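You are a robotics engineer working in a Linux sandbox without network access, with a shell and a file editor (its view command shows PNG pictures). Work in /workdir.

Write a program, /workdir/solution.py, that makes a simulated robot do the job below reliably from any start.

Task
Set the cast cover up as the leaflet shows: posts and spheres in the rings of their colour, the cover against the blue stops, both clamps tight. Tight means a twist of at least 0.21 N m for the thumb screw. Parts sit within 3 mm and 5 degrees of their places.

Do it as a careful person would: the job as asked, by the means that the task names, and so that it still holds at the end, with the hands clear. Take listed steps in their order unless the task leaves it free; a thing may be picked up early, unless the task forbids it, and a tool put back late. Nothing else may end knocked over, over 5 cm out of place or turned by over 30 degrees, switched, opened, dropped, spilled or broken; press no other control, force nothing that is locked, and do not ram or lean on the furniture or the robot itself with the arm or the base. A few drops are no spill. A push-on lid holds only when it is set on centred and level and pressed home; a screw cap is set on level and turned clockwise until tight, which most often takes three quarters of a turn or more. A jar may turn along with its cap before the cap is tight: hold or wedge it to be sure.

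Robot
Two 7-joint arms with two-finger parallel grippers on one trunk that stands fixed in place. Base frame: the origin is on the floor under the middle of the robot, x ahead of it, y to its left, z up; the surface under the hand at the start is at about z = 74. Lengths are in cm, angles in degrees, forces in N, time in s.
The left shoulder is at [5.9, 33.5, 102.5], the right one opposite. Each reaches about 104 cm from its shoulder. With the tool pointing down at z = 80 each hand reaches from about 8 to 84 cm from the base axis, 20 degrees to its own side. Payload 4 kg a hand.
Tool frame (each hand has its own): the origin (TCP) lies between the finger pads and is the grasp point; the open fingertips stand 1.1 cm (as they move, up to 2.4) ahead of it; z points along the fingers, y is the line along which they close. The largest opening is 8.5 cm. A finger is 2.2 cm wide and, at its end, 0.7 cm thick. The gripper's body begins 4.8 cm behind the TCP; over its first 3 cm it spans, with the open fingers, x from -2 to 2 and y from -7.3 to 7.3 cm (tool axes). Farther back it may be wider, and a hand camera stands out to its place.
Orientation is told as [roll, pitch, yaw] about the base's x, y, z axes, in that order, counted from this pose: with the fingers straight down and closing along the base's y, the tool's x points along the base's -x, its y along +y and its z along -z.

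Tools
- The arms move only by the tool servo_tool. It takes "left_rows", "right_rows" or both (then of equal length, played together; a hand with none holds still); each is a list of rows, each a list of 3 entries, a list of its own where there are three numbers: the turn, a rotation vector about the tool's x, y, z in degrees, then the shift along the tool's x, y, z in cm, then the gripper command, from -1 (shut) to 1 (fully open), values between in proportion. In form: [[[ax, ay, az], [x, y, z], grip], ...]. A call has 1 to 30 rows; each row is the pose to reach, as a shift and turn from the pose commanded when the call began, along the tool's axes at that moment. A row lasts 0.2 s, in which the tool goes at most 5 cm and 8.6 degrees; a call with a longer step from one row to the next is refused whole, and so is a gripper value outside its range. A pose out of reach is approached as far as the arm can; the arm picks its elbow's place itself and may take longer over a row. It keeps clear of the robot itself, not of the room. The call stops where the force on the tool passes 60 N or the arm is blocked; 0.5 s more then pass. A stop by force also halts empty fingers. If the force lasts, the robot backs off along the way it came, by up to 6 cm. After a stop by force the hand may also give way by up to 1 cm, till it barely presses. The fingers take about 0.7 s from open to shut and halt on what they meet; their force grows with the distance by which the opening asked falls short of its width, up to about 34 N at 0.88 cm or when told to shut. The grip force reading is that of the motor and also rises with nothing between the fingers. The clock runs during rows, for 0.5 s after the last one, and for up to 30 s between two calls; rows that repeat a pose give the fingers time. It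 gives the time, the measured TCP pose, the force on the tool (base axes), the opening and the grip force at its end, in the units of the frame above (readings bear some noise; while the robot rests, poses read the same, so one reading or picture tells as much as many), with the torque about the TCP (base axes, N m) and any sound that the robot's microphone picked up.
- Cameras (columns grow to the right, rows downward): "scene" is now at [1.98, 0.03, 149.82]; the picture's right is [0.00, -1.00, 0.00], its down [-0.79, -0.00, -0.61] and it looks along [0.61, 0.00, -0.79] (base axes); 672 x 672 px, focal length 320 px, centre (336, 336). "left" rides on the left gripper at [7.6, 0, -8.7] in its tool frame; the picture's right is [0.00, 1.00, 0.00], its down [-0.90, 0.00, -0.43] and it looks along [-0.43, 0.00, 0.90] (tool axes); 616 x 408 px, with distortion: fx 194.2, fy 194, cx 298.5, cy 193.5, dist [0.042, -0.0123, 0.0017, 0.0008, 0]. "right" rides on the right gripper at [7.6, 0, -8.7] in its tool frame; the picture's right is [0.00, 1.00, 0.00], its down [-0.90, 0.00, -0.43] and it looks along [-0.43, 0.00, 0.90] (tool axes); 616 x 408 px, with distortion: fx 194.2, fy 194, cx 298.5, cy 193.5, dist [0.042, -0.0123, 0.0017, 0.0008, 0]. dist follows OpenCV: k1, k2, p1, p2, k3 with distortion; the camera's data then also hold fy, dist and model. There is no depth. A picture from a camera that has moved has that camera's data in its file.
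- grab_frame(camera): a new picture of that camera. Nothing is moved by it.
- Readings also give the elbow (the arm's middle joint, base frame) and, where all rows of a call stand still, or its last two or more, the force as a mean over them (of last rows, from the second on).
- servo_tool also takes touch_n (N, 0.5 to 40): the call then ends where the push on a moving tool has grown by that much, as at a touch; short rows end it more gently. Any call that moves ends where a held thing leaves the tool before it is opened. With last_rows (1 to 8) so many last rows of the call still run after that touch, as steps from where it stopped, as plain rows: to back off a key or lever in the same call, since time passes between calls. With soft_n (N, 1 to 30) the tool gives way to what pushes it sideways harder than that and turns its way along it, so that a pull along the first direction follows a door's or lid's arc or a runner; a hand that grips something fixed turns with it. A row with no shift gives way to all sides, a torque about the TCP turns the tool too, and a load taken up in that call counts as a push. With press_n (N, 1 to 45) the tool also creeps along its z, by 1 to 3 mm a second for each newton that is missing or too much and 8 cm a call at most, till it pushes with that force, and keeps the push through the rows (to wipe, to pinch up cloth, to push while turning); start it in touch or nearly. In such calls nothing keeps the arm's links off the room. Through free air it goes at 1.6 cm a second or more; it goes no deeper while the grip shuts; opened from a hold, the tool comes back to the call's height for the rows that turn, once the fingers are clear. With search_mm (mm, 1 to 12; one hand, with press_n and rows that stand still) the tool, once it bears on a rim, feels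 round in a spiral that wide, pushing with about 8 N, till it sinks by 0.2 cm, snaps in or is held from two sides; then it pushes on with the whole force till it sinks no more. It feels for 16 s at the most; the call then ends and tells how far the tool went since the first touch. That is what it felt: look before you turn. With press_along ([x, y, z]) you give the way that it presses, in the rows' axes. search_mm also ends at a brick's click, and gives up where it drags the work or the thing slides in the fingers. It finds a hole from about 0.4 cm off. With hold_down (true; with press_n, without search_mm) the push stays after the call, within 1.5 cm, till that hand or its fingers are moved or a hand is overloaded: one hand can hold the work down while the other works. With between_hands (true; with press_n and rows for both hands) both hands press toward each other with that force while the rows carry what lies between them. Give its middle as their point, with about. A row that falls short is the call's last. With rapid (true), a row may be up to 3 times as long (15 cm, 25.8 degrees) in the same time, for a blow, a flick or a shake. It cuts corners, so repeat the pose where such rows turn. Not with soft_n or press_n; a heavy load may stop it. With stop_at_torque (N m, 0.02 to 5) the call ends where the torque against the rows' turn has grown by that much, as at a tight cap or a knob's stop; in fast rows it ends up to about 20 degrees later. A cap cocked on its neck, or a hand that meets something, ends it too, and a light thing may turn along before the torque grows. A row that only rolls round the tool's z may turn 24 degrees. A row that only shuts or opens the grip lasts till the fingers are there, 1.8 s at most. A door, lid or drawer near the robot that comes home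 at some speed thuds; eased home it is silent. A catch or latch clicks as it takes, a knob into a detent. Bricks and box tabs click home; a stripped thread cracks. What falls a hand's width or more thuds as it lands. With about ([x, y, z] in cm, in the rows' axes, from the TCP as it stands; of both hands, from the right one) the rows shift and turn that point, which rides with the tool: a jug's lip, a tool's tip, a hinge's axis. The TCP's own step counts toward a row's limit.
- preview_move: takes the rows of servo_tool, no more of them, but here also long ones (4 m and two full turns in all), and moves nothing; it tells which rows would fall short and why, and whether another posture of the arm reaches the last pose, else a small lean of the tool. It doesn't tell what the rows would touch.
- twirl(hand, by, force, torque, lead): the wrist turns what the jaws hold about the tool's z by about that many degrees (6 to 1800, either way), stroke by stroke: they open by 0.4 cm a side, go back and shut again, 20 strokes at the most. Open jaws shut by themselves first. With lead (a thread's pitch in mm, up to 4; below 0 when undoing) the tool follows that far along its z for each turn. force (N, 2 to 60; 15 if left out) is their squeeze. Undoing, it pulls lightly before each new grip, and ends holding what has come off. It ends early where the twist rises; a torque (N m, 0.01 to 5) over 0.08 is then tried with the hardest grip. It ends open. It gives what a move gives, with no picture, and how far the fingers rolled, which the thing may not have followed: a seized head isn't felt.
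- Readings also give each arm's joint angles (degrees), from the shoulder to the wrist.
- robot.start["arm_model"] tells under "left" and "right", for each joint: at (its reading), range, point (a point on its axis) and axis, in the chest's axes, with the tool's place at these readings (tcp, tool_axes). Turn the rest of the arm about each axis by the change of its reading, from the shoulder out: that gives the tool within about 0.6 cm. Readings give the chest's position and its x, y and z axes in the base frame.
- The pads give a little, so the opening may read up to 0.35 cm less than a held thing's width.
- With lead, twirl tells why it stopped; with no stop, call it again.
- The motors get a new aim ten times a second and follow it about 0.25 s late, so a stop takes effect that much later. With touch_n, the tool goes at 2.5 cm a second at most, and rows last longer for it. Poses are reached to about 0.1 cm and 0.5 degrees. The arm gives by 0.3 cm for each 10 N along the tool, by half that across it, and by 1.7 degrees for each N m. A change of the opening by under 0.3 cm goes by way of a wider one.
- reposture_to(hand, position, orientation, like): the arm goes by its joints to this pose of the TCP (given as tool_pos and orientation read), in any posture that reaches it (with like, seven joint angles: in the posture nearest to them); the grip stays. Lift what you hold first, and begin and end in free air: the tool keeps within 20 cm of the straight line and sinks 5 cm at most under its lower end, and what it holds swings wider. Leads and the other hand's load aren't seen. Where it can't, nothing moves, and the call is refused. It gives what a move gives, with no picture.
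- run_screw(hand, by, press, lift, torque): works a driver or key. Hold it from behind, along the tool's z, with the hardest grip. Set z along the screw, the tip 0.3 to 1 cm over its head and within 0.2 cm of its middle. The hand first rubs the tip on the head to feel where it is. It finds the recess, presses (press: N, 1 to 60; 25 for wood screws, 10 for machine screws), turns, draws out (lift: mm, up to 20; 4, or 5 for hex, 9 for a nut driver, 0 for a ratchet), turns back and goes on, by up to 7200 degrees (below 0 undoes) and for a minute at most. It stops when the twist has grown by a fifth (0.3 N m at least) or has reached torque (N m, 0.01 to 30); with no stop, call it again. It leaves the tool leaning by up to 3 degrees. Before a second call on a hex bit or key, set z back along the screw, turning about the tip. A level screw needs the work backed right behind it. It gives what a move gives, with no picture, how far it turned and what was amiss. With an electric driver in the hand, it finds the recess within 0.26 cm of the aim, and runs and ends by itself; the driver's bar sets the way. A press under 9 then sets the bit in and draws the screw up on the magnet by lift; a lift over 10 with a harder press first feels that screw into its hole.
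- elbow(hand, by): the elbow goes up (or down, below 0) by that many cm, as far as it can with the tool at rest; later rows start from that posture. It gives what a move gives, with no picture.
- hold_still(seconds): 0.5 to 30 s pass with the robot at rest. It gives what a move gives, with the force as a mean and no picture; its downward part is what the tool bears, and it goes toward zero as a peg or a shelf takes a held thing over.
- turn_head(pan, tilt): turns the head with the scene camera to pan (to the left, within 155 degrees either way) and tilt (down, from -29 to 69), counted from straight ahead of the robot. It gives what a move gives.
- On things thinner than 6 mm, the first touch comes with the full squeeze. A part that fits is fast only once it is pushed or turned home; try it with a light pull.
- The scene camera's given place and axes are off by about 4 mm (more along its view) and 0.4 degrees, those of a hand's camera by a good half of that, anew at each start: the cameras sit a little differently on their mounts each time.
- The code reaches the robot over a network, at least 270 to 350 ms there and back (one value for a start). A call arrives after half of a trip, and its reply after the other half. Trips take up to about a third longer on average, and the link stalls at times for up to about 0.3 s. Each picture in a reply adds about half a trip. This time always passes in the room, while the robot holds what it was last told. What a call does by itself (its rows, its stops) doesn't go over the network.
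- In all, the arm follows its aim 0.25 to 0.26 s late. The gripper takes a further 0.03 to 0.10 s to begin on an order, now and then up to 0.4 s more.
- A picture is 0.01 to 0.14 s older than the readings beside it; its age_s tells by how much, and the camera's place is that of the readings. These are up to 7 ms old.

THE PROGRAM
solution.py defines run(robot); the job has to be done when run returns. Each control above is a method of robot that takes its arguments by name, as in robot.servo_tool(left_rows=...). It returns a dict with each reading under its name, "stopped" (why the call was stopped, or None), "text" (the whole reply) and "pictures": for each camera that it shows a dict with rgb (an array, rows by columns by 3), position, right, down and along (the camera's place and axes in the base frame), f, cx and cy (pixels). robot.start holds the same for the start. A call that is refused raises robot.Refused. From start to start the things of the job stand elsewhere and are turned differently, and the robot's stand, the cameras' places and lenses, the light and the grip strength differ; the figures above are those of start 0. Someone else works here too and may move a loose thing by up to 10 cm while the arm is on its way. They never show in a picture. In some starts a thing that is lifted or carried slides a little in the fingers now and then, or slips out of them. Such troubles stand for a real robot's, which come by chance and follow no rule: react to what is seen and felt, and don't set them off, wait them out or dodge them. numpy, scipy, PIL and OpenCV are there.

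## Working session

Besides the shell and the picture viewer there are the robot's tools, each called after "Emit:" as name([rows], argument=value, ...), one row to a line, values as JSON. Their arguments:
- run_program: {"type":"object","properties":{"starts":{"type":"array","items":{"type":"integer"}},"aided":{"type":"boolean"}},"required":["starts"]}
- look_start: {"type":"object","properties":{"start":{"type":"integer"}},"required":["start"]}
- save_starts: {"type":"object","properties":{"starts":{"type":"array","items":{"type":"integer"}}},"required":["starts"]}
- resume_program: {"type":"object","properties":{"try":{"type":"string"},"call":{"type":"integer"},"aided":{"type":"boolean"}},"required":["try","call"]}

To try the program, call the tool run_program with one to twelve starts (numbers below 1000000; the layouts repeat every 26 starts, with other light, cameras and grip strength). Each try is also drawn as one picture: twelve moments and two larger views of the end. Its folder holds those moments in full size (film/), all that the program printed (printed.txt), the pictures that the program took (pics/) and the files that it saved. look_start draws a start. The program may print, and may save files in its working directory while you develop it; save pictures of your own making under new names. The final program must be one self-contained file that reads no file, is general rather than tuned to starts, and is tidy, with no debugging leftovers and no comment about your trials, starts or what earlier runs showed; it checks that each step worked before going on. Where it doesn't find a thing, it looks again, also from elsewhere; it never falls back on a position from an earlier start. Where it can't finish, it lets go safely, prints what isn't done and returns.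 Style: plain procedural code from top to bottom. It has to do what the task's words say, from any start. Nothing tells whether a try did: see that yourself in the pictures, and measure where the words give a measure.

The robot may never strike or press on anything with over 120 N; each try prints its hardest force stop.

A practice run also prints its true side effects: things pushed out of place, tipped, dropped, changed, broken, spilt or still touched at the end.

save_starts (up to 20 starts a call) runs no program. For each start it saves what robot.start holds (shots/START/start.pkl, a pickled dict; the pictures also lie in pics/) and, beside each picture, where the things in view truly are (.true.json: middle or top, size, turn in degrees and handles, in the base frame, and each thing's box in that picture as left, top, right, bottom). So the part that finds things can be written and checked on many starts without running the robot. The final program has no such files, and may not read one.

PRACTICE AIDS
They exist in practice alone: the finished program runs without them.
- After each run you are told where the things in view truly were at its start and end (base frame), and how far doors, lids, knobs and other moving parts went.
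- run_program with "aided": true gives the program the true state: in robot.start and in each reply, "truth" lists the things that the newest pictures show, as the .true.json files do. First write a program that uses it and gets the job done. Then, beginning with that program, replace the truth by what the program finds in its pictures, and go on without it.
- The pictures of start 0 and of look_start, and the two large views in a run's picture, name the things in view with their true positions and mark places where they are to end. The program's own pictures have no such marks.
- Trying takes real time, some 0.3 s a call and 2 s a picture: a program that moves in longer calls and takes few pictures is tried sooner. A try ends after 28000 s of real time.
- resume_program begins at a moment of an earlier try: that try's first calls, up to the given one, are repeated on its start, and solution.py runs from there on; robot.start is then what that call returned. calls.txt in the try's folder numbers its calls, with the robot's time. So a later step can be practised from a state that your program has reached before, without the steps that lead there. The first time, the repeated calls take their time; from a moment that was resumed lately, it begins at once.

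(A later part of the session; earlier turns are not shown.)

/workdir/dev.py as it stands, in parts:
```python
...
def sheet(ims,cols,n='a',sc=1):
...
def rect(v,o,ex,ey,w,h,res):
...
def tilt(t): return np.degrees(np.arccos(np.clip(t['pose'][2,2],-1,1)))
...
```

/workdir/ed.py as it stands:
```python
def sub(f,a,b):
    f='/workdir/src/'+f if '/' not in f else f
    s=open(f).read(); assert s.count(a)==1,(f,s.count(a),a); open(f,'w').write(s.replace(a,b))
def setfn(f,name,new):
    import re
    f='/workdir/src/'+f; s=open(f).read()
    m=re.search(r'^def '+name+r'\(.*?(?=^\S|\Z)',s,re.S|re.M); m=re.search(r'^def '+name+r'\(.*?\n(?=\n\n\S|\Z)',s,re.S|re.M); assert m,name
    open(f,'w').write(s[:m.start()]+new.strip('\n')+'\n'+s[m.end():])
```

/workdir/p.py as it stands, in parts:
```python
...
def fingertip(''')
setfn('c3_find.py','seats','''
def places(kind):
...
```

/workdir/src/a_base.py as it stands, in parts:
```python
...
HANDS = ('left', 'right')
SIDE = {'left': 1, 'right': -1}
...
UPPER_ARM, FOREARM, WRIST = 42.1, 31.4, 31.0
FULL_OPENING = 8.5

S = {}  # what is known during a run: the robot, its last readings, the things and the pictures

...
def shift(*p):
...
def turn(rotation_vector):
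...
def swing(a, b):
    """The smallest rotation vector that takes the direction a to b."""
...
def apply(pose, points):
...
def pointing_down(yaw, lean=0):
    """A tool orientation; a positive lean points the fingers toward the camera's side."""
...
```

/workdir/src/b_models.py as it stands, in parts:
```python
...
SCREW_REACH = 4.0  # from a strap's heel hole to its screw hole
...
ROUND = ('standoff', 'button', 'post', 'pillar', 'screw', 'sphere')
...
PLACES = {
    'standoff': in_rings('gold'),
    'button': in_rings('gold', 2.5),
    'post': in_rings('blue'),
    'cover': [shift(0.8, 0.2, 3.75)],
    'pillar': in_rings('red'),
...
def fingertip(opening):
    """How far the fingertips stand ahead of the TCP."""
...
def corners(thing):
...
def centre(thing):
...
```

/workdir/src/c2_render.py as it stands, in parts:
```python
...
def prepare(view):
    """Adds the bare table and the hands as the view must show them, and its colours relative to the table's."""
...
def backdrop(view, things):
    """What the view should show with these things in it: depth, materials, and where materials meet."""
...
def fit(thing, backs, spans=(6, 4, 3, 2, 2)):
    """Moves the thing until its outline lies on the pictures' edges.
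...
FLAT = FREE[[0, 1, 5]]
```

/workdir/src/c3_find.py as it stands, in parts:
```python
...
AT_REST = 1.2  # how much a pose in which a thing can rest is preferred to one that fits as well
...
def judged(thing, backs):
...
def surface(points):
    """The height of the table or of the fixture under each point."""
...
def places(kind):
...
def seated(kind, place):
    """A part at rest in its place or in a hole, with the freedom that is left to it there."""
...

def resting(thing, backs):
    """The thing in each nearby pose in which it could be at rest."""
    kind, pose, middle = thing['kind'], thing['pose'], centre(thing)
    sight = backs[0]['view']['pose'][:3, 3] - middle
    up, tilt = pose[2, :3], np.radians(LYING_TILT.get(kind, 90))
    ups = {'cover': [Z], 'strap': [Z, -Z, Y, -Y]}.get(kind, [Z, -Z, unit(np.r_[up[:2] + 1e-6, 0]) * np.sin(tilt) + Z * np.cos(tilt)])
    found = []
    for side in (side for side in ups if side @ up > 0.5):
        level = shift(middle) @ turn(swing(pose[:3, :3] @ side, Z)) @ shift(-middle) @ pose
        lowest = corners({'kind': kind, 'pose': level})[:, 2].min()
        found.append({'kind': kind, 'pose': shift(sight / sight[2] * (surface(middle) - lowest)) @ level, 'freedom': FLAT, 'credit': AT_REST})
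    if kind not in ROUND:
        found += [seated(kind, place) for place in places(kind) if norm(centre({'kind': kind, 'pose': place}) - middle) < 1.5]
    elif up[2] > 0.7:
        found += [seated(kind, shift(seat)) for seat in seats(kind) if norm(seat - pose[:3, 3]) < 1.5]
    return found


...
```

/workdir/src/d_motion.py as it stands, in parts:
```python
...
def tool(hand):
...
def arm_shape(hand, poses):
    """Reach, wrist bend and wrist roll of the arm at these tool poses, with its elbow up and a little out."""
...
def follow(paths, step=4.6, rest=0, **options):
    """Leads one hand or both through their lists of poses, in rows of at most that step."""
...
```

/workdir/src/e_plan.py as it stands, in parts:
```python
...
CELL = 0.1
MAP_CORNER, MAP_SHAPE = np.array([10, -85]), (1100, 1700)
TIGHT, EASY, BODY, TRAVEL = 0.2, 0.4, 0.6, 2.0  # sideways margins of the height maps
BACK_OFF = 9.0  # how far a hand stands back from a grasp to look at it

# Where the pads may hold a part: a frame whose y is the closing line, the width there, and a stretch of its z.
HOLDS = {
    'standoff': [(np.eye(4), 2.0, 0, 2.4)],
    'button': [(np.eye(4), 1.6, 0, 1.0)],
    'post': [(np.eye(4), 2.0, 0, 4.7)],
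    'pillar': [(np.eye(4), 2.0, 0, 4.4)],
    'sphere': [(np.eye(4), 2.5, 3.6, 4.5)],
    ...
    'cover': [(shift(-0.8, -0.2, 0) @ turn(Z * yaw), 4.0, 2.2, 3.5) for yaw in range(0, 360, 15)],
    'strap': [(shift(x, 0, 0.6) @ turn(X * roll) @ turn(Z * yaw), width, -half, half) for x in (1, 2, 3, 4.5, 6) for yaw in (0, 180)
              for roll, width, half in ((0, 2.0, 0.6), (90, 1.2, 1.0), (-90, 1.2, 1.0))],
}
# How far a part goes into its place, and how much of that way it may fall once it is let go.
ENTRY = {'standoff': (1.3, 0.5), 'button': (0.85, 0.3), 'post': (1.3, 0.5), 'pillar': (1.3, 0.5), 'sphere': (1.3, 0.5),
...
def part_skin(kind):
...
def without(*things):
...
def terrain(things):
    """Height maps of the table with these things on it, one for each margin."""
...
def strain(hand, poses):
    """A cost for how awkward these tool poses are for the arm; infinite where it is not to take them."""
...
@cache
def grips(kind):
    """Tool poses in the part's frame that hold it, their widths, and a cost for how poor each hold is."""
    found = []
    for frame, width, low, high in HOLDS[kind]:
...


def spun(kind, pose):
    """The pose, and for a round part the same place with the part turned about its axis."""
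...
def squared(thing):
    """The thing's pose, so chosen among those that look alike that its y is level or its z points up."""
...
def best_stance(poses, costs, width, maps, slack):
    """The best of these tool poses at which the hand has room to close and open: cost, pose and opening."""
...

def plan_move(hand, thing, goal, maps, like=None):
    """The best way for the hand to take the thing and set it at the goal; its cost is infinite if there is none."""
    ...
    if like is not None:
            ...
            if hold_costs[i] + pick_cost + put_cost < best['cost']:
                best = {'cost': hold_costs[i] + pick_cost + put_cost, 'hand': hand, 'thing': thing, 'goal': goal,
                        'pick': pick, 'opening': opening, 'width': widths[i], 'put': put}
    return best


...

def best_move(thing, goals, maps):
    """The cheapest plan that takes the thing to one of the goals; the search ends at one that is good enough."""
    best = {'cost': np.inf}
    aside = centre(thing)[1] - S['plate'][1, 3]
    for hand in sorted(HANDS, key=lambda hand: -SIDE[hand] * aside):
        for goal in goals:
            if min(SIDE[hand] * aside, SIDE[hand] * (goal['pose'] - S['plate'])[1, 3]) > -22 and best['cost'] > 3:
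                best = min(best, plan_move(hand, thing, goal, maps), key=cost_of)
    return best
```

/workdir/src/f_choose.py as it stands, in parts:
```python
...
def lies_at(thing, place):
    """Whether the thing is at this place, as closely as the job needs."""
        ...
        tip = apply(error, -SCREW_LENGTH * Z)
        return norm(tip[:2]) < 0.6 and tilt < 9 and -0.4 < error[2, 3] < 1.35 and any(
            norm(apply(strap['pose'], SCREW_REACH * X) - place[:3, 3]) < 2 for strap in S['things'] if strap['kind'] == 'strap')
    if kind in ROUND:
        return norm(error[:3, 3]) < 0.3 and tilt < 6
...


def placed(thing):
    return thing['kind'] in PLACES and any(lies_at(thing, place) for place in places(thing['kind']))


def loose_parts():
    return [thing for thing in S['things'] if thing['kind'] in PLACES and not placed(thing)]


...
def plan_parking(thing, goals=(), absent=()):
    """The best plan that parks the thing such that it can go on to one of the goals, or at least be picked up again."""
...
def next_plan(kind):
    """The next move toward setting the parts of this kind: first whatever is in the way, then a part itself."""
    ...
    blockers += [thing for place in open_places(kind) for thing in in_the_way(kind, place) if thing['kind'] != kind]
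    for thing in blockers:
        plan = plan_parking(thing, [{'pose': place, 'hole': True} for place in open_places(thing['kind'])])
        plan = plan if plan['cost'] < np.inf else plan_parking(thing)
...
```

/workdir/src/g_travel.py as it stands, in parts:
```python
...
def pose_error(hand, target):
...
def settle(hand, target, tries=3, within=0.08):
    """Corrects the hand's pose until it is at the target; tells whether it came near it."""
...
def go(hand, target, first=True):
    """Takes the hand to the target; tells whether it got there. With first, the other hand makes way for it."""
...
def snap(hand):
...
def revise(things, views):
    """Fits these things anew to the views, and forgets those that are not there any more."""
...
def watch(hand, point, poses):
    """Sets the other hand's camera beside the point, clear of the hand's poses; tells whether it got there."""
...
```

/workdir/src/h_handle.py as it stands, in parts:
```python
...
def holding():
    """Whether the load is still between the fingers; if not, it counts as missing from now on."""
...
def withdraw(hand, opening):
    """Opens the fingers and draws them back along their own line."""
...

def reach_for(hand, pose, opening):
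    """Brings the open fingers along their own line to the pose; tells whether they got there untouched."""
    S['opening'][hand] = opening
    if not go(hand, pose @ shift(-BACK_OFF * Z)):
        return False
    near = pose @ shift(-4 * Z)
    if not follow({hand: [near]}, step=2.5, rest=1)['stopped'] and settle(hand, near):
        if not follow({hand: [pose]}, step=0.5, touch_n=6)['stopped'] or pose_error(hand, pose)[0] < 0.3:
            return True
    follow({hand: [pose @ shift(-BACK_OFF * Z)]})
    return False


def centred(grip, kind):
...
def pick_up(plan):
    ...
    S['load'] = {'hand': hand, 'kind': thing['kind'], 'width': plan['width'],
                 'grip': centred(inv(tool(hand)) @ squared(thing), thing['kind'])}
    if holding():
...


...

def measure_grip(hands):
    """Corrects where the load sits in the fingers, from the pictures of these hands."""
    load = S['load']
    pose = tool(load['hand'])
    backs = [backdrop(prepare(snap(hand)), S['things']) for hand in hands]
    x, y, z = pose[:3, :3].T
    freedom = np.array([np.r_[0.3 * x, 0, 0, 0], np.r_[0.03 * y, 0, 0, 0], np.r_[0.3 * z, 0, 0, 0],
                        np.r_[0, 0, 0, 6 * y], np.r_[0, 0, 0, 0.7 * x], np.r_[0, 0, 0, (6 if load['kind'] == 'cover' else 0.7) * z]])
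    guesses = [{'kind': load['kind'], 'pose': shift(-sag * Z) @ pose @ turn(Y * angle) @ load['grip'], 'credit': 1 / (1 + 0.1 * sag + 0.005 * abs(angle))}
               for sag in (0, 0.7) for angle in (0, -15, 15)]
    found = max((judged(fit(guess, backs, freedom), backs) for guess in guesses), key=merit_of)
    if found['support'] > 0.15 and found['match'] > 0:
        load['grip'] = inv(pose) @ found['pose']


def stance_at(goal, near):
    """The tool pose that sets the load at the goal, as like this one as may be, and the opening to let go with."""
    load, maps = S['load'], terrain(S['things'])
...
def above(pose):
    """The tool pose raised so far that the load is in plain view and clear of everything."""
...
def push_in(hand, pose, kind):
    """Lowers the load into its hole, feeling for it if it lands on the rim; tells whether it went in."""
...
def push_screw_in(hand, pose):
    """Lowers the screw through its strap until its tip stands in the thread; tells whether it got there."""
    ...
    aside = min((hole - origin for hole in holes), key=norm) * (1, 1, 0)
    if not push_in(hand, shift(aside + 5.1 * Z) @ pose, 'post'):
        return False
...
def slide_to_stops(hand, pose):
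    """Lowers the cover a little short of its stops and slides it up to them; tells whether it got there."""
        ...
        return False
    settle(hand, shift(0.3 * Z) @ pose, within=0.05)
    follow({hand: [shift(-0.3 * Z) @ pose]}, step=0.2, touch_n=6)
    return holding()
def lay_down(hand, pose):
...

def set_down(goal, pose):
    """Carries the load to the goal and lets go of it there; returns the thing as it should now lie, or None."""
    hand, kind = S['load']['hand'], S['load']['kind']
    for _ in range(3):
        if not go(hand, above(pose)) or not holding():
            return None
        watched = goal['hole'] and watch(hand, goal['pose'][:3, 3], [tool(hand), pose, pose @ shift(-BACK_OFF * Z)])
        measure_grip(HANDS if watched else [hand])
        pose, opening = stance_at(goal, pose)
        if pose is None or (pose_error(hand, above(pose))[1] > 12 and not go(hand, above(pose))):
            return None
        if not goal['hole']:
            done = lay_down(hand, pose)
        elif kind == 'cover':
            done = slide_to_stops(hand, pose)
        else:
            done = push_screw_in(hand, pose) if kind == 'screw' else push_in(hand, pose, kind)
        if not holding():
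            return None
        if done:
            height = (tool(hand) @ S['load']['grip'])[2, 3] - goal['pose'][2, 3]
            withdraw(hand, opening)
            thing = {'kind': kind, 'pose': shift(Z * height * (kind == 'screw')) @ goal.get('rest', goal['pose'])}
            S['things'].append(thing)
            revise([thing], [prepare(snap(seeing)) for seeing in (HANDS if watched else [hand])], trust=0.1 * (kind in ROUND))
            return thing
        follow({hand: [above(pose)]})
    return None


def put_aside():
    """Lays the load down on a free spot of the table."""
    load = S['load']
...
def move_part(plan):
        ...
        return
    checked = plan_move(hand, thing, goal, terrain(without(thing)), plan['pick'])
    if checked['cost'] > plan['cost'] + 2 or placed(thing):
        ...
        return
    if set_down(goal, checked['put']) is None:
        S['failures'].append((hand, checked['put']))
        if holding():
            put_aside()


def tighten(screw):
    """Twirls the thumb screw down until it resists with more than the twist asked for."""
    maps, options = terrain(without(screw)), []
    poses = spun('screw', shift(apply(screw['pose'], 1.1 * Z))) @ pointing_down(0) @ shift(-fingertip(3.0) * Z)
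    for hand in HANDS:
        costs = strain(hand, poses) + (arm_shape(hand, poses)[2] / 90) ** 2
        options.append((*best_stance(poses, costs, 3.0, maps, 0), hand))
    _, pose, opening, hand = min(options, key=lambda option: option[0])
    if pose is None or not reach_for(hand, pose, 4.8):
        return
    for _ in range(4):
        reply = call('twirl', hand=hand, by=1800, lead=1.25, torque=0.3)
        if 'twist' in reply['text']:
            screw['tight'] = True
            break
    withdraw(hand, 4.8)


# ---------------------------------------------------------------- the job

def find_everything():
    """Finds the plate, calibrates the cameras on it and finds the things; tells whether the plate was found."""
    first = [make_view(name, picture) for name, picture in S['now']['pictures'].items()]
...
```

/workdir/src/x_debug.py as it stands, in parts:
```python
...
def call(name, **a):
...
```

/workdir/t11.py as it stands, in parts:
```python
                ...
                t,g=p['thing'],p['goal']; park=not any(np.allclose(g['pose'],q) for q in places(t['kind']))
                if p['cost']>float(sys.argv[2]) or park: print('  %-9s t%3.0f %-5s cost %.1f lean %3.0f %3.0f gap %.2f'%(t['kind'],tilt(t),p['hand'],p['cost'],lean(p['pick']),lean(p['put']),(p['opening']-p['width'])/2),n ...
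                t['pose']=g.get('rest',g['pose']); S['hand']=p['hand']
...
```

```bash
cd /workdir; cat > e3.py <<'EOF'
from ed import *
H='h_handle.py'
setfn(H,'reach_for','''
def reach_for(hand, pose, opening):
    """Brings the open fingers along their own line to the pose; tells whether they got there untouched."""
    S['opening'][hand] = opening
    if not go(hand, pose @ shift(-BACK_OFF * Z)):
        return False
    near = pose @ shift(-4 * Z)
    if not follow({hand: [near]}, step=0.5, touch_n=12)['stopped'] and settle(hand, near):
        if not follow({hand: [pose]}, step=0.5, touch_n=6)['stopped'] or pose_error(hand, pose)[0] < 0.3:
            return True
    follow({hand: [pose @ shift(-BACK_OFF * Z)]})
    return False
''')
setfn(H,'measure_grip','''
def measure_grip(hands):
    """Corrects where the load sits in the fingers, from the pictures of these hands."""
    load = S['load']
    kind, pose = load['kind'], tool(load['hand'])
    backs = [backdrop(prepare(snap(hand)), S['things']) for hand in hands]
    x, y, z = pose[:3, :3].T
    freedom = np.array([np.r_[0.3 * x, 0, 0, 0], np.r_[0.03 * y, 0, 0, 0], np.r_[0.3 * z, 0, 0, 0],
                        np.r_[0, 0, 0, 6 * y], np.r_[0, 0, 0, 0.7 * x], np.r_[0, 0, 0, (6 if kind == 'cover' else 0.7) * z]])
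    guesses = [{'kind': kind, 'pose': shift(-sag * Z) @ pose @ turn(Y * angle) @ load['grip'], 'freedom': freedom,
                'credit': 1 / (1 + 0.1 * sag + 0.005 * abs(angle))} for sag in (0, 0.7) for angle in (0, -15, 15)]
    if len(hands) == 1:
        guesses.append({'kind': kind, 'pose': pose @ load['grip'], 'freedom': 0.02 * freedom, 'credit': AT_REST})
    found = max((judged(fit(guess, backs), backs) for guess in guesses), key=merit_of)
    if found['support'] > 0.15 and found['match'] > 0:
        load['grip'] = inv(pose) @ found['pose']
''')
sub(H,'aside + 5.1 * Z','aside + 5.25 * Z')
sub(H,"settle(hand, shift(0.3 * Z) @ pose, within=0.05)\n    follow({hand: [shift(-0.3 * Z) @ pose]}, step=0.2, touch_n=6)",
      "settle(hand, shift(0.05 * inward + 0.3 * Z) @ pose, within=0.05)\n    follow({hand: [shift(0.05 * inward - 0.3 * Z) @ pose]}, step=0.2, touch_n=6)")
setfn(H,'set_down','''
def set_down(goal, pose):
    """Carries the load to the goal, lets go of it there and looks at it; tells whether it got there."""
    hand, kind = S['load']['hand'], S['load']['kind']
    for _ in range(3):
        if not go(hand, above(pose)) or not holding():
            return False
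        watched = goal['hole'] and watch(hand, goal['pose'][:3, 3], [tool(hand), pose, pose @ shift(-BACK_OFF * Z)])
        cameras = HANDS if watched else [hand]
        if goal['hole']:
            measure_grip(cameras)
        pose, opening = stance_at(goal, pose)
        if pose is None or (pose_error(hand, above(pose))[1] > 12 and not go(hand, above(pose))) or not holding():
            return False
        if not goal['hole']:
            done = lay_down(hand, pose)
        elif kind == 'cover':
            done = slide_to_stops(hand, pose)
        else:
            done = push_screw_in(hand, pose) if kind == 'screw' else push_in(hand, pose, kind)
        if not holding():
            return False
        if done:
            height = (tool(hand) @ S['load']['grip'])[2, 3] - goal['pose'][2, 3]
            thing = seated(kind, shift(Z * height * (kind == 'screw')) @ goal['pose']) if goal['hole'] else lying(kind, goal['rest'])
            withdraw(hand, opening)
            S['things'].append(thing)
            revise([thing], [prepare(snap(camera)) for camera in cameras])
            return True
        follow({hand: [above(pose)]})
    return False
''')
sub(H,"if set_down(goal, checked['put']) is None:\n        S['failures'].append((hand, checked['put']))\n        if holding():\n            put_aside()",
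      "if not set_down(goal, checked['put']) and holding():\n        S['failures'].append((hand, checked['put']))\n        put_aside()")
setfn(H,'tighten','''
def tighten(screw):
    """Twirls the thumb screw until it resists with more than the twist asked for; tells whether it is then down on its strap."""
    maps, options = terrain(without(screw)), []
    poses = spun('screw', shift(apply(screw['pose'], 0.95 * Z))) @ pointing_down(0) @ shift(-fingertip(3.0) * Z)
    for hand in HANDS:
        costs = strain(hand, poses) + (arm_shape(hand, poses)[2] / 90) ** 2
        options.append((*best_stance(poses, costs, 3.0, maps, 0)[:2], hand))
    _, pose, hand = min(options, key=lambda option: option[0])
    if pose is None or not reach_for(hand, pose, 4.8):
        return False
    for _ in range(4):
        resists = 'twist' in (call('twirl', hand=hand, by=1800, lead=1.25, torque=TIGHTENING_TORQUE)['stopped'] or '')
        if resists:
            break
    withdraw(hand, 4.8)
    place = min(places('screw'), key=lambda place: norm(place - screw['pose']))
    screw.update(seated('screw', shift(0.3 * Z) @ place))
    watched = watch(hand, place[:3, 3], [tool(hand)])
    revise([screw], [prepare(snap(camera)) for camera in (HANDS if watched else [hand])])
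    return resists and screw['pose'][2, 3] - place[2, 3] < 0.45
''')
sub('a_base.py',"FULL_OPENING = 8.5\n","FULL_OPENING = 8.5\nTIGHTENING_TORQUE = 0.3  # N m, with a margin over the 0.21 that count as tight\n")
sub('c3_find.py',"found.append({'kind': kind, 'pose': shift(sight / sight[2] * (surface(middle) - lowest)) @ level, 'freedom': FLAT, 'credit': AT_REST})",
    "found.append(lying(kind, shift(sight / sight[2] * (surface(middle) - lowest)) @ level))")
sub('c3_find.py','''def resting(thing, backs):''','''def lying(kind, pose):
    return {'kind': kind, 'pose': pose, 'freedom': FLAT, 'credit': AT_REST}


def resting(thing, backs):''')
F='f_choose.py'
sub(F,'''        return norm(tip[:2]) < 0.6 and tilt < 9 and -0.4 < error[2, 3] < 1.35 and any(
            norm(apply(strap['pose'], SCREW_REACH * X) - place[:3, 3]) < 2 for strap in S['things'] if strap['kind'] == 'strap')
''','''        return norm(tip[:2]) < 0.6 and tilt < 9 and -0.4 < error[2, 3] < 1.35
''')
setfn(F,'placed','''
def placed(thing):
    """Whether the part is in one of its places; a clamp's parts are so only on top of what they clamp."""
    kind = thing['kind']
    beneath = {'strap': ['cover'], 'screw': ['cover', 'strap']}.get(kind, [])
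    return kind in PLACES and any(lies_at(thing, place) for place in places(kind)) and not any(map(open_places, beneath))
''')
sub(F,"    for thing in blockers:\n        plan = plan_parking(thing, [","    for thing in sorted(blockers, key=lambda thing: -corners(thing)[:, 2].max()):\n        plan = plan_parking(thing, [")
EOF
python e3.py
cat > t12.py <<'EOF'
from dev import *
ims=[]
for s,kind,xy in eval(sys.argv[1]):
    V,F,T=load(s); S['things']=pickle.load(open(f'v/things{s}.pkl','rb'))
    t=min((t for t in S['things'] if t['kind']==kind),key=lambda t:norm((centre(t)-S['plate'][:3,3])[:2]-xy)); c=centre(t)
    print(s,kind,'tilt %.0f'%tilt(t),'centre',c-S['plate'][:3,3],'axis',t['pose'][:3,2 if kind!='strap' else 0],'low %.2f'%(corners(t)[:,2].min()-S['table']))
    vs=sorted(V,key=lambda v:norm(v['pose'][:2,3]-c[:2]))
    for v in vs[:2]: ims.append(rect(v,[*c[:2],S['table']+1],[0,-1,0],[-1,0,0],320,320,0.06))
    keep=[o for o in S['things'] if o is t or o['kind'] not in PLACES]
    h=terrain(keep)[TIGHT]; i,j=((c[:2]-MAP_CORNER)/CELL).astype(int); h=h[i-96:i+96,j-96:j+96][::-1,::-1]
    ims.append(cv2.resize(cv2.applyColorMap(np.uint8(np.clip((h-S['table'])*50,0,255)),cv2.COLORMAP_JET)[...,::-1],(320,320),interpolation=cv2.INTER_NEAREST).astype(np.float32))
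sheet(ims,6)
EOF
export OMP_NUM_THREADS=1; python t12.py "[(1,'strap',(18,-39)),(1,'screw',(-5,-17)),(8,'screw',(24,-21)),(22,'post',(-4,16)),(0,'sphere',(5,-31)),(6,'screw',(4,-18)),(6,'sphere',(5,-30)),(18,'sphere',(3,-25))]"
```

```text
1 strap tilt 7 centre [ 17.71 -38.8   -1.29] axis [-0.98 -0.21 -0.  ] low -0.42
1 screw tilt 82 centre [ -5.43 -17.    -0.48] axis [ 0.95 -0.28  0.15] low -0.02
8 screw tilt 82 centre [ 24.45 -20.75  -0.49] axis [ 0.59 -0.79  0.15] low -0.02
22 post tilt 90 centre [-3.65 15.95 -0.6 ] axis [-1.    0.02 -0.  ] low 0.00
0 sphere tilt 72 centre [  4.82 -30.86  -0.22] axis [ 0.92 -0.25  0.31] low -0.04
6 screw tilt 81 centre [  3.52 -17.72  -0.49] axis [-0.92 -0.37  0.15] low -0.02
6 sphere tilt 73 centre [  5.08 -30.22  -0.15] axis [ 0.96 -0.05  0.29] low 0.08
18 sphere tilt 83 centre [  2.77 -24.76  -0.6 ] axis [0.14 0.98 0.11] low 0.00
```

View /workdir/v/a.png

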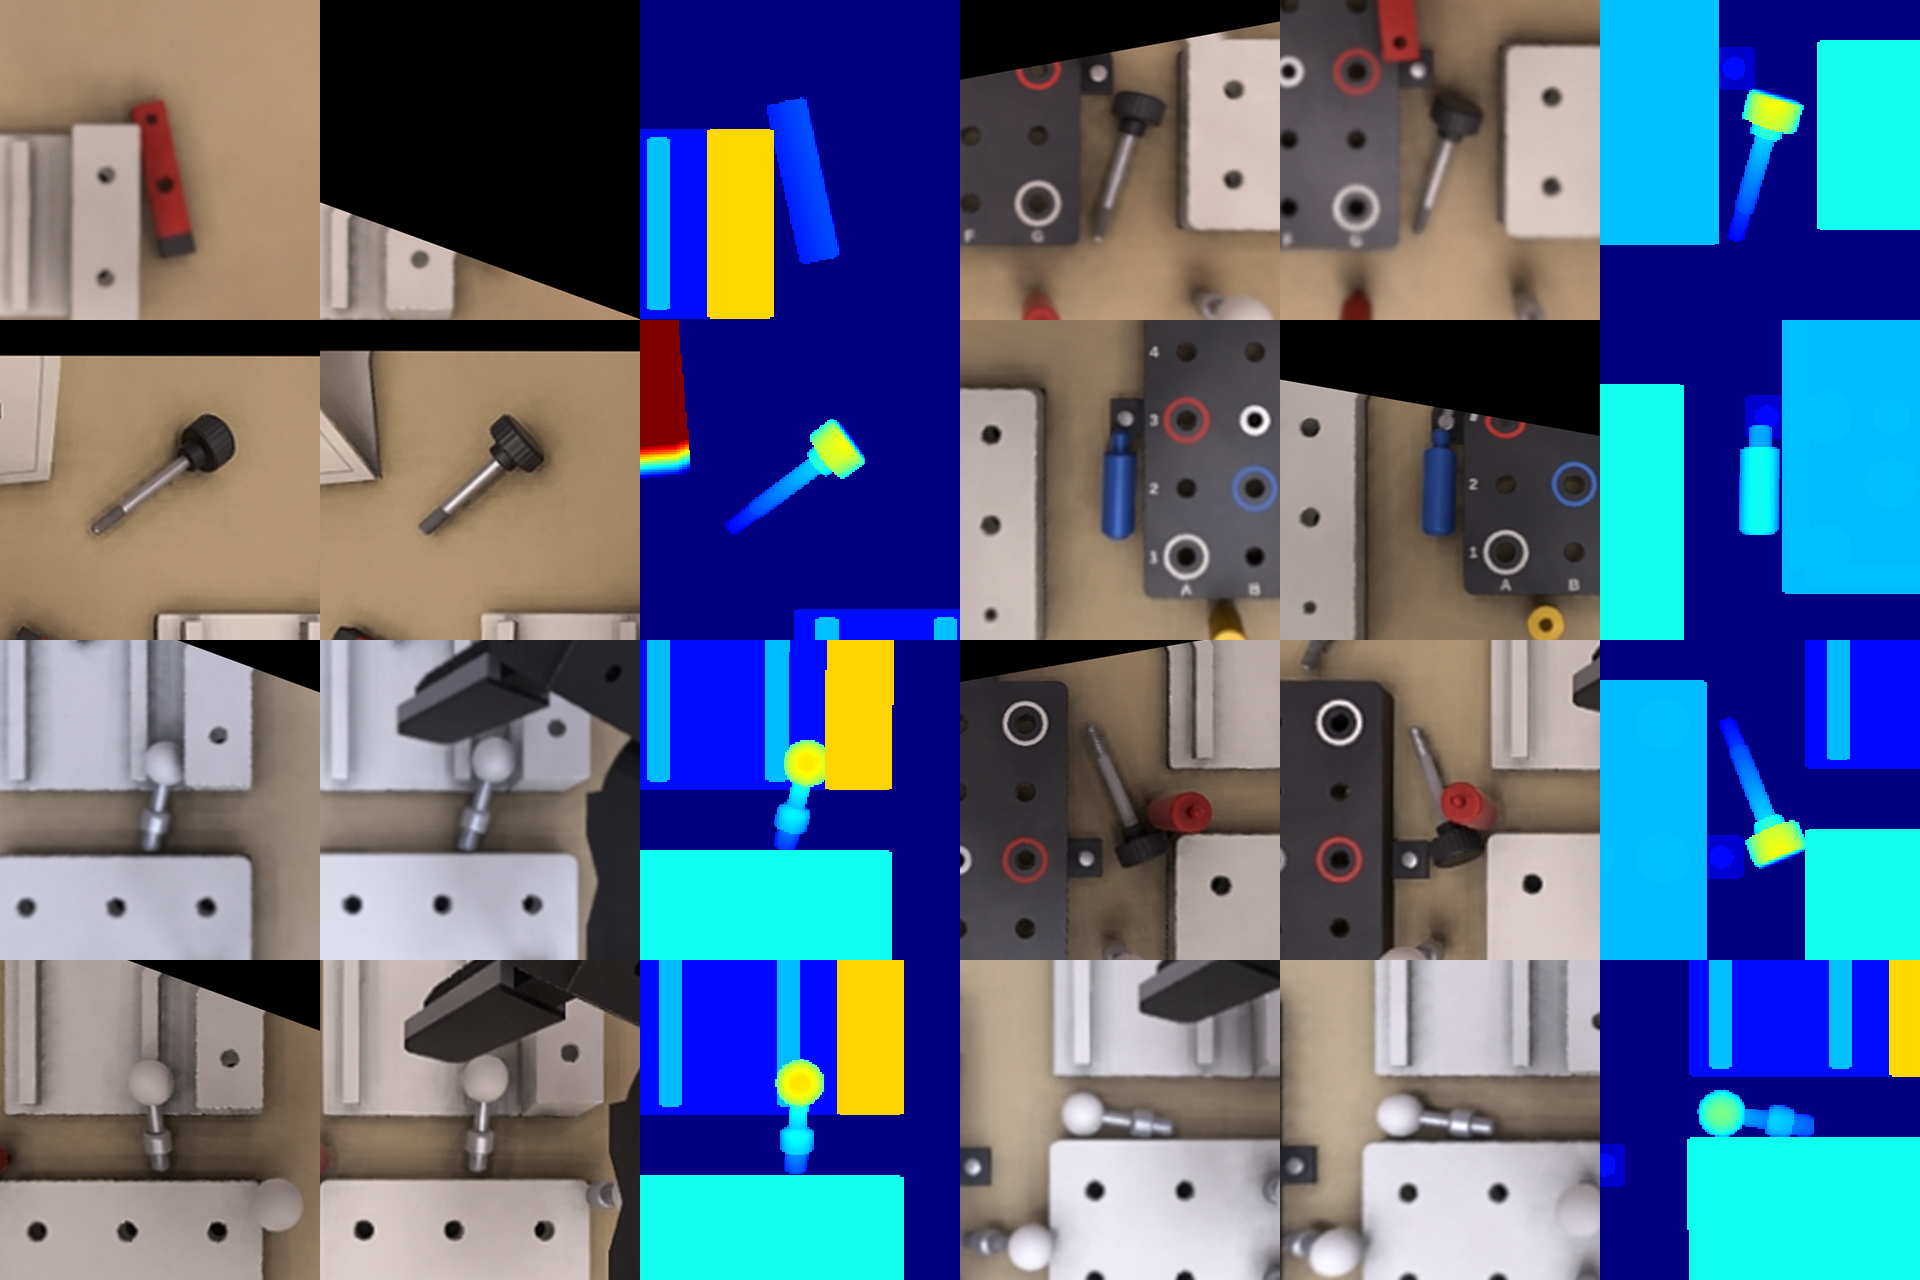

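```bash
cd /workdir; cat > e4.py <<'EOF'
from ed import *
E='e_plan.py'
sub(E,'''# How far a part goes into its place''','''

def end_to_end(low, high):
    return shift(0, 0, (low + high) / 2) @ turn(X * 90), high - low, -0.4, 0.4


# Poorer holds, for a part that lies too close to something for a usual one.
SPARE_HOLDS = {
    'standoff': [end_to_end(-1.3, 2.5)],
    'button': [end_to_end(-0.85, 1.25)],
    'post': [end_to_end(-1.3, 4.95)],
    'pillar': [end_to_end(-1.3, 5.2)],
    'sphere': [(np.eye(4), 1.6, 0, 1.0), end_to_end(-1.3, 5.3)],
    'screw': [(np.eye(4), 0.78, -4.5, -0.6)],
    'cover': [],
    'strap': strap_holds((-0.8, 0, 7.2, 8.2)),
}
# How far a part goes into its place''')
sub(E,'''    'strap': [(shift(x, 0, 0.6) @ turn(X * roll) @ turn(Z * yaw), width, -half, half) for x in (1, 2, 3, 4.5, 6) for yaw in (0, 180)
              for roll, width, half in ((0, 2.0, 0.6), (90, 1.2, 1.0), (-90, 1.2, 1.0))],
''','''    'strap': strap_holds((1, 2, 3, 4.5, 6)),
''')
s=open('/workdir/src/'+E).read()
i=s.index('def end_to_end'); j=s.index('# Poorer holds')
fn=s[i:j]; s=s[:i].rstrip('\n')+'\n'+s[j:]
s=s.replace('''
# Where the pads may hold''','''

'''+fn+'''def strap_holds(stations):
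    return [(shift(x, 0, 0.6) @ turn(X * roll) @ turn(Z * yaw), width, -half, half) for x in stations for yaw in (0, 180)
            for roll, width, half in ((0, 2.0, 0.6), (90, 1.2, 1.0), (-90, 1.2, 1.0))]


# Where the pads may hold''')
open('/workdir/src/'+E,'w').write(s)
setfn(E,'grips','''
def grips(kind, spare):
    """Tool poses in the part's frame that hold it, their widths, and a cost for how poor each hold is."""
    found = []
    for frame, width, low, high in (SPARE_HOLDS if spare else HOLDS)[kind]:
        line = np.linspace(low, high, 20)[:, None] * Z
        across = np.arange(-6, 7) * 0.25 if kind in ROUND else [0]
        tips = np.array([(x, 0, z) for x in across for z in np.arange(low - 1.35, high + 0.5, 0.15)])
        leans = {'cover': (-10, 0, 10), 'strap': range(-40, 41, 10)}.get(kind, range(-150, 151, 10) if frame[2, 2] > 0.5 else [0])
        for lean in leans:
            attitude = pointing_down(0, lean)
            x, _, z = np.moveaxis((line - tips[:, None]) @ attitude[:3, :3], -1, 0)
            inside = np.clip(np.minimum(1.1 - abs(x), np.minimum(-z, 3.6 + z)) / 0.35, 0, 1)
            share = np.minimum(inside.mean(1) * max(1, (high - low) / 2.6), 1)
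            x, z = ((inside * value).sum(1) / (inside.sum(1) + 1e-9) for value in (x, z))
            costs = 2.5 * spare + 4 * (1 - share) ** 2 + 0.6 * x ** 2 + 0.3 * (z + 1.2) ** 2 + 0.1 * abs(frame[0, 3] - 2) * (kind == 'strap')
            skin_points = apply(inv(frame), part_skin(kind))
            good = (share > 0.22) & ((skin_points @ attitude[:3, 2]).min() - tips @ attitude[:3, 2] > -5.5)
            good &= (tips[:, 2] > low - 0.1) | (kind != 'cover')
            wider = skin_points[abs(skin_points[:, 1]) > width / 2 + 0.1]
            if spare and len(wider):
                x, _, z = np.moveaxis((wider - tips[:, None]) @ attitude[:3, :3], -1, 0)
                good &= ~((abs(x) < 1.35) & (z < 0.2)).any(1)
            found += [(frame @ shift(tip) @ attitude @ shift(-fingertip(width) * Z), width, cost) for tip, cost in zip(tips[good], costs[good])]
    return [np.array(column) for column in zip(*found)]
''')
sub(E,"def plan_move(hand, thing, goal, maps, like=None):","def plan_move(hand, thing, goal, maps, spare, like=None):")
sub(E,"grips(kind)\n    picks","grips(kind, spare)\n    picks")
sub(E,"'hand': hand, 'thing': thing, 'goal': goal,\n","'hand': hand, 'thing': thing, 'goal': goal, 'spare': spare,\n")
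setfn(E,'best_move','''
def best_move(thing, goals, maps):
    """The cheapest plan that takes the thing to one of the goals; the search ends at one that is good enough."""
    best = {'cost': np.inf}
    aside = centre(thing)[1] - S['plate'][1, 3]
    for spare, hand, goal in product((False, True), sorted(HANDS, key=lambda hand: -SIDE[hand] * aside), goals):
        in_reach = min(SIDE[hand] * aside, SIDE[hand] * (goal['pose'] - S['plate'])[1, 3]) > -22
        if in_reach and best['cost'] > (6 if spare else 3) and not (spare and thing['kind'] == 'cover'):
            best = min(best, plan_move(hand, thing, goal, maps, spare), key=cost_of)
    return best
''')
sub(E,"    'cover': [],\n","")
H='h_handle.py'
setfn(H,'centred','''
def centred(grip, kind, width):
    """A part's pose in the tool frame once the closing pads have centred and squared it."""
    holds = [hold for hold in HOLDS[kind] + SPARE_HOLDS.get(kind, []) if hold[1] == width]
    own, _, low, high = max(holds, key=lambda hold: abs((grip @ hold[0])[1, 1]) - 0.001 * norm((grip @ hold[0])[:3, 3]))
    frame = grip @ own
    middle = apply(frame, (low + high) / 2 * Z)
    on_flats = kind == 'strap' or own[2, 2] < 0.5
    tilt = swing(frame[:3, 1], np.sign(frame[1, 1]) * Y) if on_flats else swing(frame[:3, 2], frame[:3, 2] * (1, 0, 1))
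    return shift(middle * (1, 0, 1)) @ turn(tilt) @ shift(-middle) @ grip
''')
sub(H,"squared(thing), thing['kind'])}","squared(thing), thing['kind'], plan['width'])}")
sub(H,"terrain(without(thing)), plan['pick'])","terrain(without(thing)), plan['spare'], plan['pick'])")
EOF
python e4.py; sed -n 1,55p src/e_plan.py; export OMP_NUM_THREADS=1; sed -i "s/'%.1f s'%(time.time()-t0),\*((/'SPARE w%.1f'%p['width']*p['spare'],'%.1f s'%(time.time()-t0),*((/" t11.py
(timeout 550 python t11.py "[1,22,0]" 5 > v/o1.txt 2>&1 &  timeout 550 python t11.py "[6,18,8]" 5 > v/o2.txt 2>&1; wait); cat v/o1.txt v/o2.txt
```

```text
# ---------------------------------------------------------------- planning grasps

CELL = 0.1
MAP_CORNER, MAP_SHAPE = np.array([10, -85]), (1100, 1700)
TIGHT, EASY, BODY, TRAVEL = 0.2, 0.4, 0.6, 2.0  # sideways margins of the height maps
BACK_OFF = 9.0  # how far a hand stands back from a grasp to look at it


def end_to_end(low, high):
    return shift(0, 0, (low + high) / 2) @ turn(X * 90), high - low, -0.4, 0.4


def strap_holds(stations):
    return [(shift(x, 0, 0.6) @ turn(X * roll) @ turn(Z * yaw), width, -half, half) for x in stations for yaw in (0, 180)
            for roll, width, half in ((0, 2.0, 0.6), (90, 1.2, 1.0), (-90, 1.2, 1.0))]


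# Where the pads may hold a part: a frame whose y is the closing line, the width there, and a stretch of its z.
HOLDS = {
    'standoff': [(np.eye(4), 2.0, 0, 2.4)],
    'button': [(np.eye(4), 1.6, 0, 1.0)],
    'post': [(np.eye(4), 2.0, 0, 4.7)],
    'pillar': [(np.eye(4), 2.0, 0, 4.4)],
    'sphere': [(np.eye(4), 2.5, 3.6, 4.5)],
    'screw': [(np.eye(4), 3.0, 0.75, 2.15)],
    'cover': [(shift(-0.8, -0.2, 0) @ turn(Z * yaw), 4.0, 2.2, 3.5) for yaw in range(0, 360, 15)],
    'strap': strap_holds((1, 2, 3, 4.5, 6)),
}
# Poorer holds, for a part that lies too close to something for a usual one.
SPARE_HOLDS = {
    'standoff': [end_to_end(-1.3, 2.5)],
    'button': [end_to_end(-0.85, 1.25)],
    'post': [end_to_end(-1.3, 4.95)],
    'pillar': [end_to_end(-1.3, 5.2)],
    'sphere': [(np.eye(4), 1.6, 0, 1.0), end_to_end(-1.3, 5.3)],
    'screw': [(np.eye(4), 0.78, -4.5, -0.6)],
    'strap': strap_holds((-0.8, 0, 7.2, 8.2)),
}
# How far a part goes into its place, and how much of that way it may fall once it is let go.
ENTRY = {'standoff': (1.3, 0.5), 'button': (0.85, 0.3), 'post': (1.3, 0.5), 'pillar': (1.3, 0.5), 'sphere': (1.3, 0.5),
         'strap': (0.8, 0.2), 'screw': (SCREW_LENGTH, 0.0), 'cover': (1.2, 0.0)}


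def skin(pieces, spacing):
    """Points all over the surface of the pieces."""
    found = []
    for part in pieces:
        axes = [np.linspace(a, b, int(np.ceil((b - a) / spacing)) + 1) for a, b in zip(part['points'].min(0), part['points'].max(0))]
        grid = np.stack(np.meshgrid(*axes), -1).reshape(-1, 3)
        outside = (grid @ part['planes'][:, :3].T + part['planes'][:, 3]).max(1)
        found += [part['points'], grid[(outside < 0.01) & (outside > -0.7 * spacing)]]
    return np.vstack(found)

== 1 [46.98  5.94]
  button    t 90 left  cost 5.7 lean   0   0 gap 0.90 [50. 46. 36.] [65. 65. 51.] [ 8. 20.]  3.1 s PARK False [18.  2.]
  button    t 90 right cost 5.3 lean  60 -30 gap 0.90 [  61.   46. -124.] [ 60.  81. -36.] [18.  1.]  0.7 s
  post      t 90 left  cost 4.6 lean   0  15 gap 0.90 [52. 48.  1.] [  59.   70. -111.] [10. 30.]  3.0 s PARK False [10. 22.]
  strap     t  7 NONE [ 18. -39.] 1.8 s
  screw     t 82 right cost 5.5 lean  -2  -2 gap 0.40 [43. 40. 84.] [35. 34.  0.] [ -5. -17.] SPARE w0.8 4.6 s PARK False [ -6. -43.]
  moves 23
== 22 [47.05  1.06]
  strap     t  0 left  cost 3.6 lean   0   0 gap 0.90 [65. 67. 34.] [ 57.  54. -35.] [ 10. -10.]  0.2 s PARK False [19. 20.]
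  post      t 90 left  cost 7.3 lean   0   0 gap 0.90 [41. 37. 25.] [62. 61. 54.] [-4. 16.] SPARE w6.2 10.3 s PARK False [20. 12.]
  screw     t 81 right cost 3.6 lean -19 -19 gap 0.90 [58. 60. 16.] [ 41.  38. 125.] [  8. -18.]  1.1 s PARK False [ -7. -45.]
  moves 23
== 0 [51.97 -4.05]
  strap     t  0 left  cost 3.9 lean -10 -10 gap 0.90 [ 50.  42. 121.] [ 48.  53. -22.] [-1.  6.]  0.3 s PARK False [-3. 44.]
  strap     t180 left  cost 3.0 lean   0   0 gap 0.90 [64. 66. -4.] [ 59.  56. -12.] [ 1. -5.]  0.3 s PARK False [14. 47.]
  standoff  t180 right cost 6.8 lean  40 -50 gap 0.90 [  55.   47. -113.] [53. 68. 41.] [-15.  17.]  8.6 s PARK False [-11. -45.]
  button    t 90 right cost 6.7 lean  10  10 gap 0.90 [64. 57. 49.] [ 67.  64. -66.] [15.  2.]  10.6 s PARK False [18. -7.]
  button    t 90 right cost 5.5 lean  60 -30 gap 0.90 [  65.   64. -120.] [54. 49. 79.] [18. -7.]  0.9 s
  screw     t 82 right cost 4.0 lean  -8  -9 gap 0.40 [  63.   59. -110.] [59. 64.  6.] [ 18. -30.]  0.5 s PARK False [  8. -44.]
  sphere    t 72 right cost 4.8 lean -14 -13 gap 0.90 [50. 42. 15.] [ 51.  52. -58.] [  5. -31.] SPARE w1.6 2.1 s PARK False [  4. -45.]
  moves 25
== 6 [57.03  6.  ]
  standoff  t180 left  cost 6.5 lean  40 -50 gap 0.90 [ 56.  36. 103.] [ 43.  34. -37.] [ 9. 46.]  5.4 s PARK False [-8. 45.]
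  button    t 90 right cost 6.0 lean   0   0 gap 0.90 [64. 63. 74.] [ 50.  46. -67.] [-14.  13.]  2.4 s PARK False [ -2. -45.]
  button    t 90 right cost 5.7 lean  50 -40 gap 0.90 [  59.   69. -130.] [ 46.  53. -51.] [ -2. -46.]  0.3 s
  post      t 90 left  cost 4.0 lean -10 -10 gap 0.90 [ 62.  70. -19.] [ 53.  45. 112.] [ 5. 25.]  2.0 s PARK False [ 7. 44.]
  screw     t 82 right cost 3.1 lean -24 -19 gap 0.90 [ 61.  40. -92.] [63. 79. 11.] [ 16. -12.]  3.0 s PARK False [  3. -45.]
  screw     t 81 right cost 4.1 lean   1   2 gap 0.90 [58. 54. 22.] [ 56.  52. -75.] [  4. -18.] SPARE w0.8 1.8 s PARK False [  4. -47.]
  sphere    t 73 right cost 4.3 lean  -3 -13 gap 0.90 [57. 57. 34.] [ 52.  45. -94.] [  5. -30.] SPARE w1.6 1.2 s PARK False [  6. -45.]
  moves 26
== 18 [51.97  1.02]
  strap     t  0 left  cost 2.8 lean   0   0 gap 0.90 [ 55.  53. -27.] [ 47.  43. -19.] [-2.  0.]  0.2 s PARK False [ 2. 44.]
  button    t 90 right cost 7.5 lean   0   0 gap 0.50 [63. 63.  7.] [ 47.  43. 111.] [-10.  16.]  4.3 s PARK False [ -1. -44.]
  button    t 90 right cost 5.8 lean  60 -30 gap 0.90 [  60.   79. -137.] [ 46.  54. -54.] [ -1. -44.]  0.4 s
  screw     t 82 right cost 5.1 lean -53  30 gap 0.90 [32. 29. 35.] [ 52.  47. -94.] [-18. -21.]  0.2 s
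  sphere    t 83 right cost 7.3 lean   7   7 gap 0.40 [  50.   41. -139.] [48. 47. 31.] [  3. -25.] SPARE w6.6 4.7 s PARK False [  3. -42.]
  moves 23
== 8 [62.01  5.94]
  strap     t  0 right cost 3.4 lean  10  10 gap 0.90 [ 65.  62. -58.] [53. 39. 23.] [  4. -10.]  0.3 s PARK False [  4. -46.]
  standoff  t 90 right cost 6.4 lean -40 -40 gap 0.90 [ 65.  52. -87.] [ 46.  71. -22.] [17. -5.]  4.7 s PARK False [-11. -51.]
  button    t180 left  cost 16.6 lean -30  60 gap 0.40 [43. 63. 15.] [ 54.  53. 137.] [-17.  30.]  5.8 s PARK False [-6. 52.]
  button    t 90 left  cost 6.5 lean -10 -10 gap 0.90 [58. 62. 39.] [  59.   50. -122.] [-6. 51.]  2.9 s PARK False [ 0. 50.]
  button    t 90 left  cost 5.6 lean  60 -30 gap 0.90 [ 57.  53. 132.] [50. 43. 79.] [-0. 51.]  0.3 s
  post      t180 left  cost 6.2 lean  40 -50 gap 0.90 [ 61.  51. 103.] [ 62.  79. -48.] [ 7. 42.]  9.1 s PARK False [-9. 45.]
  strap     t  0 right cost 5.7 lean  10  10 gap 0.90 [ 67.  61. -35.] [ 56.  57. 120.] [ 12. -17.]  0.6 s PARK False [ -0. -43.]
  screw     t 82 right cost 8.3 lean -30  -2 gap 0.40 [69. 44. 55.] [ 48.  45. -63.] [ 24. -21.] SPARE w0.8 5.5 s PARK False [ -9. -44.]
  moves 26
```

```bash
cd /workdir; sed -n '/^def move_part/,$p' src/h_handle.py; cat > t13.py <<'EOF'
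from dev import *
V,F,T=load(1); S['things']=pickle.load(open('v/things1.pkl','rb')); S['failures']=[]; S['hand']='left'; S['edges']=np.array([[-20,-64.5],[40,64.5]])
t=min((t for t in S['things'] if t['kind']=='strap'),key=lambda t:norm((centre(t)-S['plate'][:3,3])[:2]-(18,-39)))
print(t['pose'],t['match'],t['support'])
S['things']=[o for o in S['things'] if o is t or o['kind'] not in PLACES]
for name in 'asis','lifted','level':
    if name=='lifted': t['pose']=shift(0,0,S['table']-corners(t)[:,2].min())@t['pose']
    if name=='level':
        t['pose']=shift(*t['pose'][:2,3],S['table'])@turn(Z*np.degrees(np.arctan2(t['pose'][1,0],t['pose'][0,0])))
    p=next_plan('strap'); print(name,p['cost'],p.get('spare'),p.get('opening'), (inv(t['pose'])@p['pick'])[:3,3] if 'pick' in p else '')
EOF
export OMP_NUM_THREADS=1; python t13.py
```

```text
def move_part(plan):
    """Looks closely at the part, then picks it up and sets it down as planned."""
    hand, thing, goal = plan['hand'], plan['thing'], plan['goal']
    S['hand'], S['opening'][hand] = hand, plan['opening']
    if not inspect(thing, hand, plan['pick'] @ shift(-BACK_OFF * Z)):
        return
    checked = plan_move(hand, thing, goal, terrain(without(thing)), plan['spare'], plan['pick'])
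    if checked['cost'] > plan['cost'] + 2 or placed(thing):
        return
    if not pick_up(checked):
        S['failures'].append((hand, checked['pick']))
        return
    if not set_down(goal, checked['put']) and holding():
        S['failures'].append((hand, checked['put']))
        put_aside()


def tighten(screw):
    """Twirls the thumb screw until it resists with more than the twist asked for; tells whether it is then down on its strap."""
    maps, options = terrain(without(screw)), []
    poses = spun('screw', shift(apply(screw['pose'], 0.95 * Z))) @ pointing_down(0) @ shift(-fingertip(3.0) * Z)
    for hand in HANDS:
        costs = strain(hand, poses) + (arm_shape(hand, poses)[2] / 90) ** 2
        options.append((*best_stance(poses, costs, 3.0, maps, 0)[:2], hand))
    _, pose, hand = min(options, key=lambda option: option[0])
    if pose is None or not reach_for(hand, pose, 4.8):
        return False
    for _ in range(4):
        resists = 'twist' in (call('twirl', hand=hand, by=1800, lead=1.25, torque=TIGHTENING_TORQUE)['stopped'] or '')
        if resists:
            break
    withdraw(hand, 4.8)
    place = min(places('screw'), key=lambda place: norm(place - screw['pose']))
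    screw.update(seated('screw', shift(0.3 * Z) @ place))
    watched = watch(hand, place[:3, 3], [tool(hand)])
    revise([screw], [prepare(snap(camera)) for camera in (HANDS if watched else [hand])])
    return resists and screw['pose'][2, 3] - place[2, 3] < 0.45


# ---------------------------------------------------------------- the job

def find_everything():
    """Finds the plate, calibrates the cameras on it and finds the things; tells whether the plate was found."""
    first = [make_view(name, picture) for name, picture in S['now']['pictures'].items()]
    place = find_plate(first)
    for _ in range(3):
        views = survey((52, 0) if place is None else place)
        place = find_plate(views) if place is None else place
        S['plate'] = None if place is None else calibrate(views + [view for view in first if view['name'] in HANDS], place)
        if S['plate'] is not None:
            break
        place = None
    else:
        return False
    S['table'], S['things'] = S['plate'][2, 3] - PLATE_THICKNESS, [{'kind': 'plate', 'pose': S['plate']}]
    S['edges'] = np.array([[-19, -55], [40, 55]])
    S['edges'] = find_table_edges([prepare(view) for view in views])
    find_missing([prepare(view) for view in views])
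    return True


def next_step():
    """The kind of part that the leaflet's first unfinished step is about, or None."""
    for kind in PLACES:
        if open_places(kind) or (kind == 'screw' and slack_screws()):
            return kind


def slack_screws():
    return [thing for thing in S['things'] if thing['kind'] == 'screw' and placed(thing) and not thing.get('tight')]


def work():
    lost = 0
    for _ in range(70):
        kind = next_step()
        if kind is None:
            return
        count = sum(map(missing, (*COUNTS, *FIXTURES)))
        if count > lost or (missing(kind) and not any(thing['kind'] == kind for thing in loose_parts())):
            if S['surveys'] > 9:
                return
            search()
            lost = sum(map(missing, (*COUNTS, *FIXTURES)))
        elif kind == 'screw' and slack_screws():
            tighten(slack_screws()[0])
        else:
            plan = next_plan(kind)
            if plan['cost'] == np.inf:
                return
            move_part(plan)


def run(robot):
    start = robot.start
    S.clear()
    S.update(robot=robot, now=start, arms=start['arm_model'], chest=start['chest position'], plate=None, things=[], load=None, failures=[], surveys=0, hand='left', tan={},
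             opening=dict.fromkeys(HANDS, FULL_OPENING), mounts={name: np.eye(4) for name in start['pictures']},
             shoulder={hand: np.add(start['chest position'], start['arm_model'][hand]['point'][1]) for hand in HANDS})
    if not find_everything():
        print('Not done: the fixture plate was not found.')
        return
    work()
    for hand in HANDS:
        go(hand, home(hand))
    print('Done.' if next_step() is None else f'Not done: the leaflet\'s steps from the {next_step()} on.')
[[ -0.98   0.21  -0.03  66.96]
 [ -0.21  -0.97   0.11 -32.44]
 [ -0.     0.11   0.99  73.75]
 [  0.     0.     0.     1.  ]] 0.7504235544488399 0.6037303808444738
asis inf None None 
lifted inf None None 
level 5.837357320902747 True 2.5 [8.2  0.   2.53]
```

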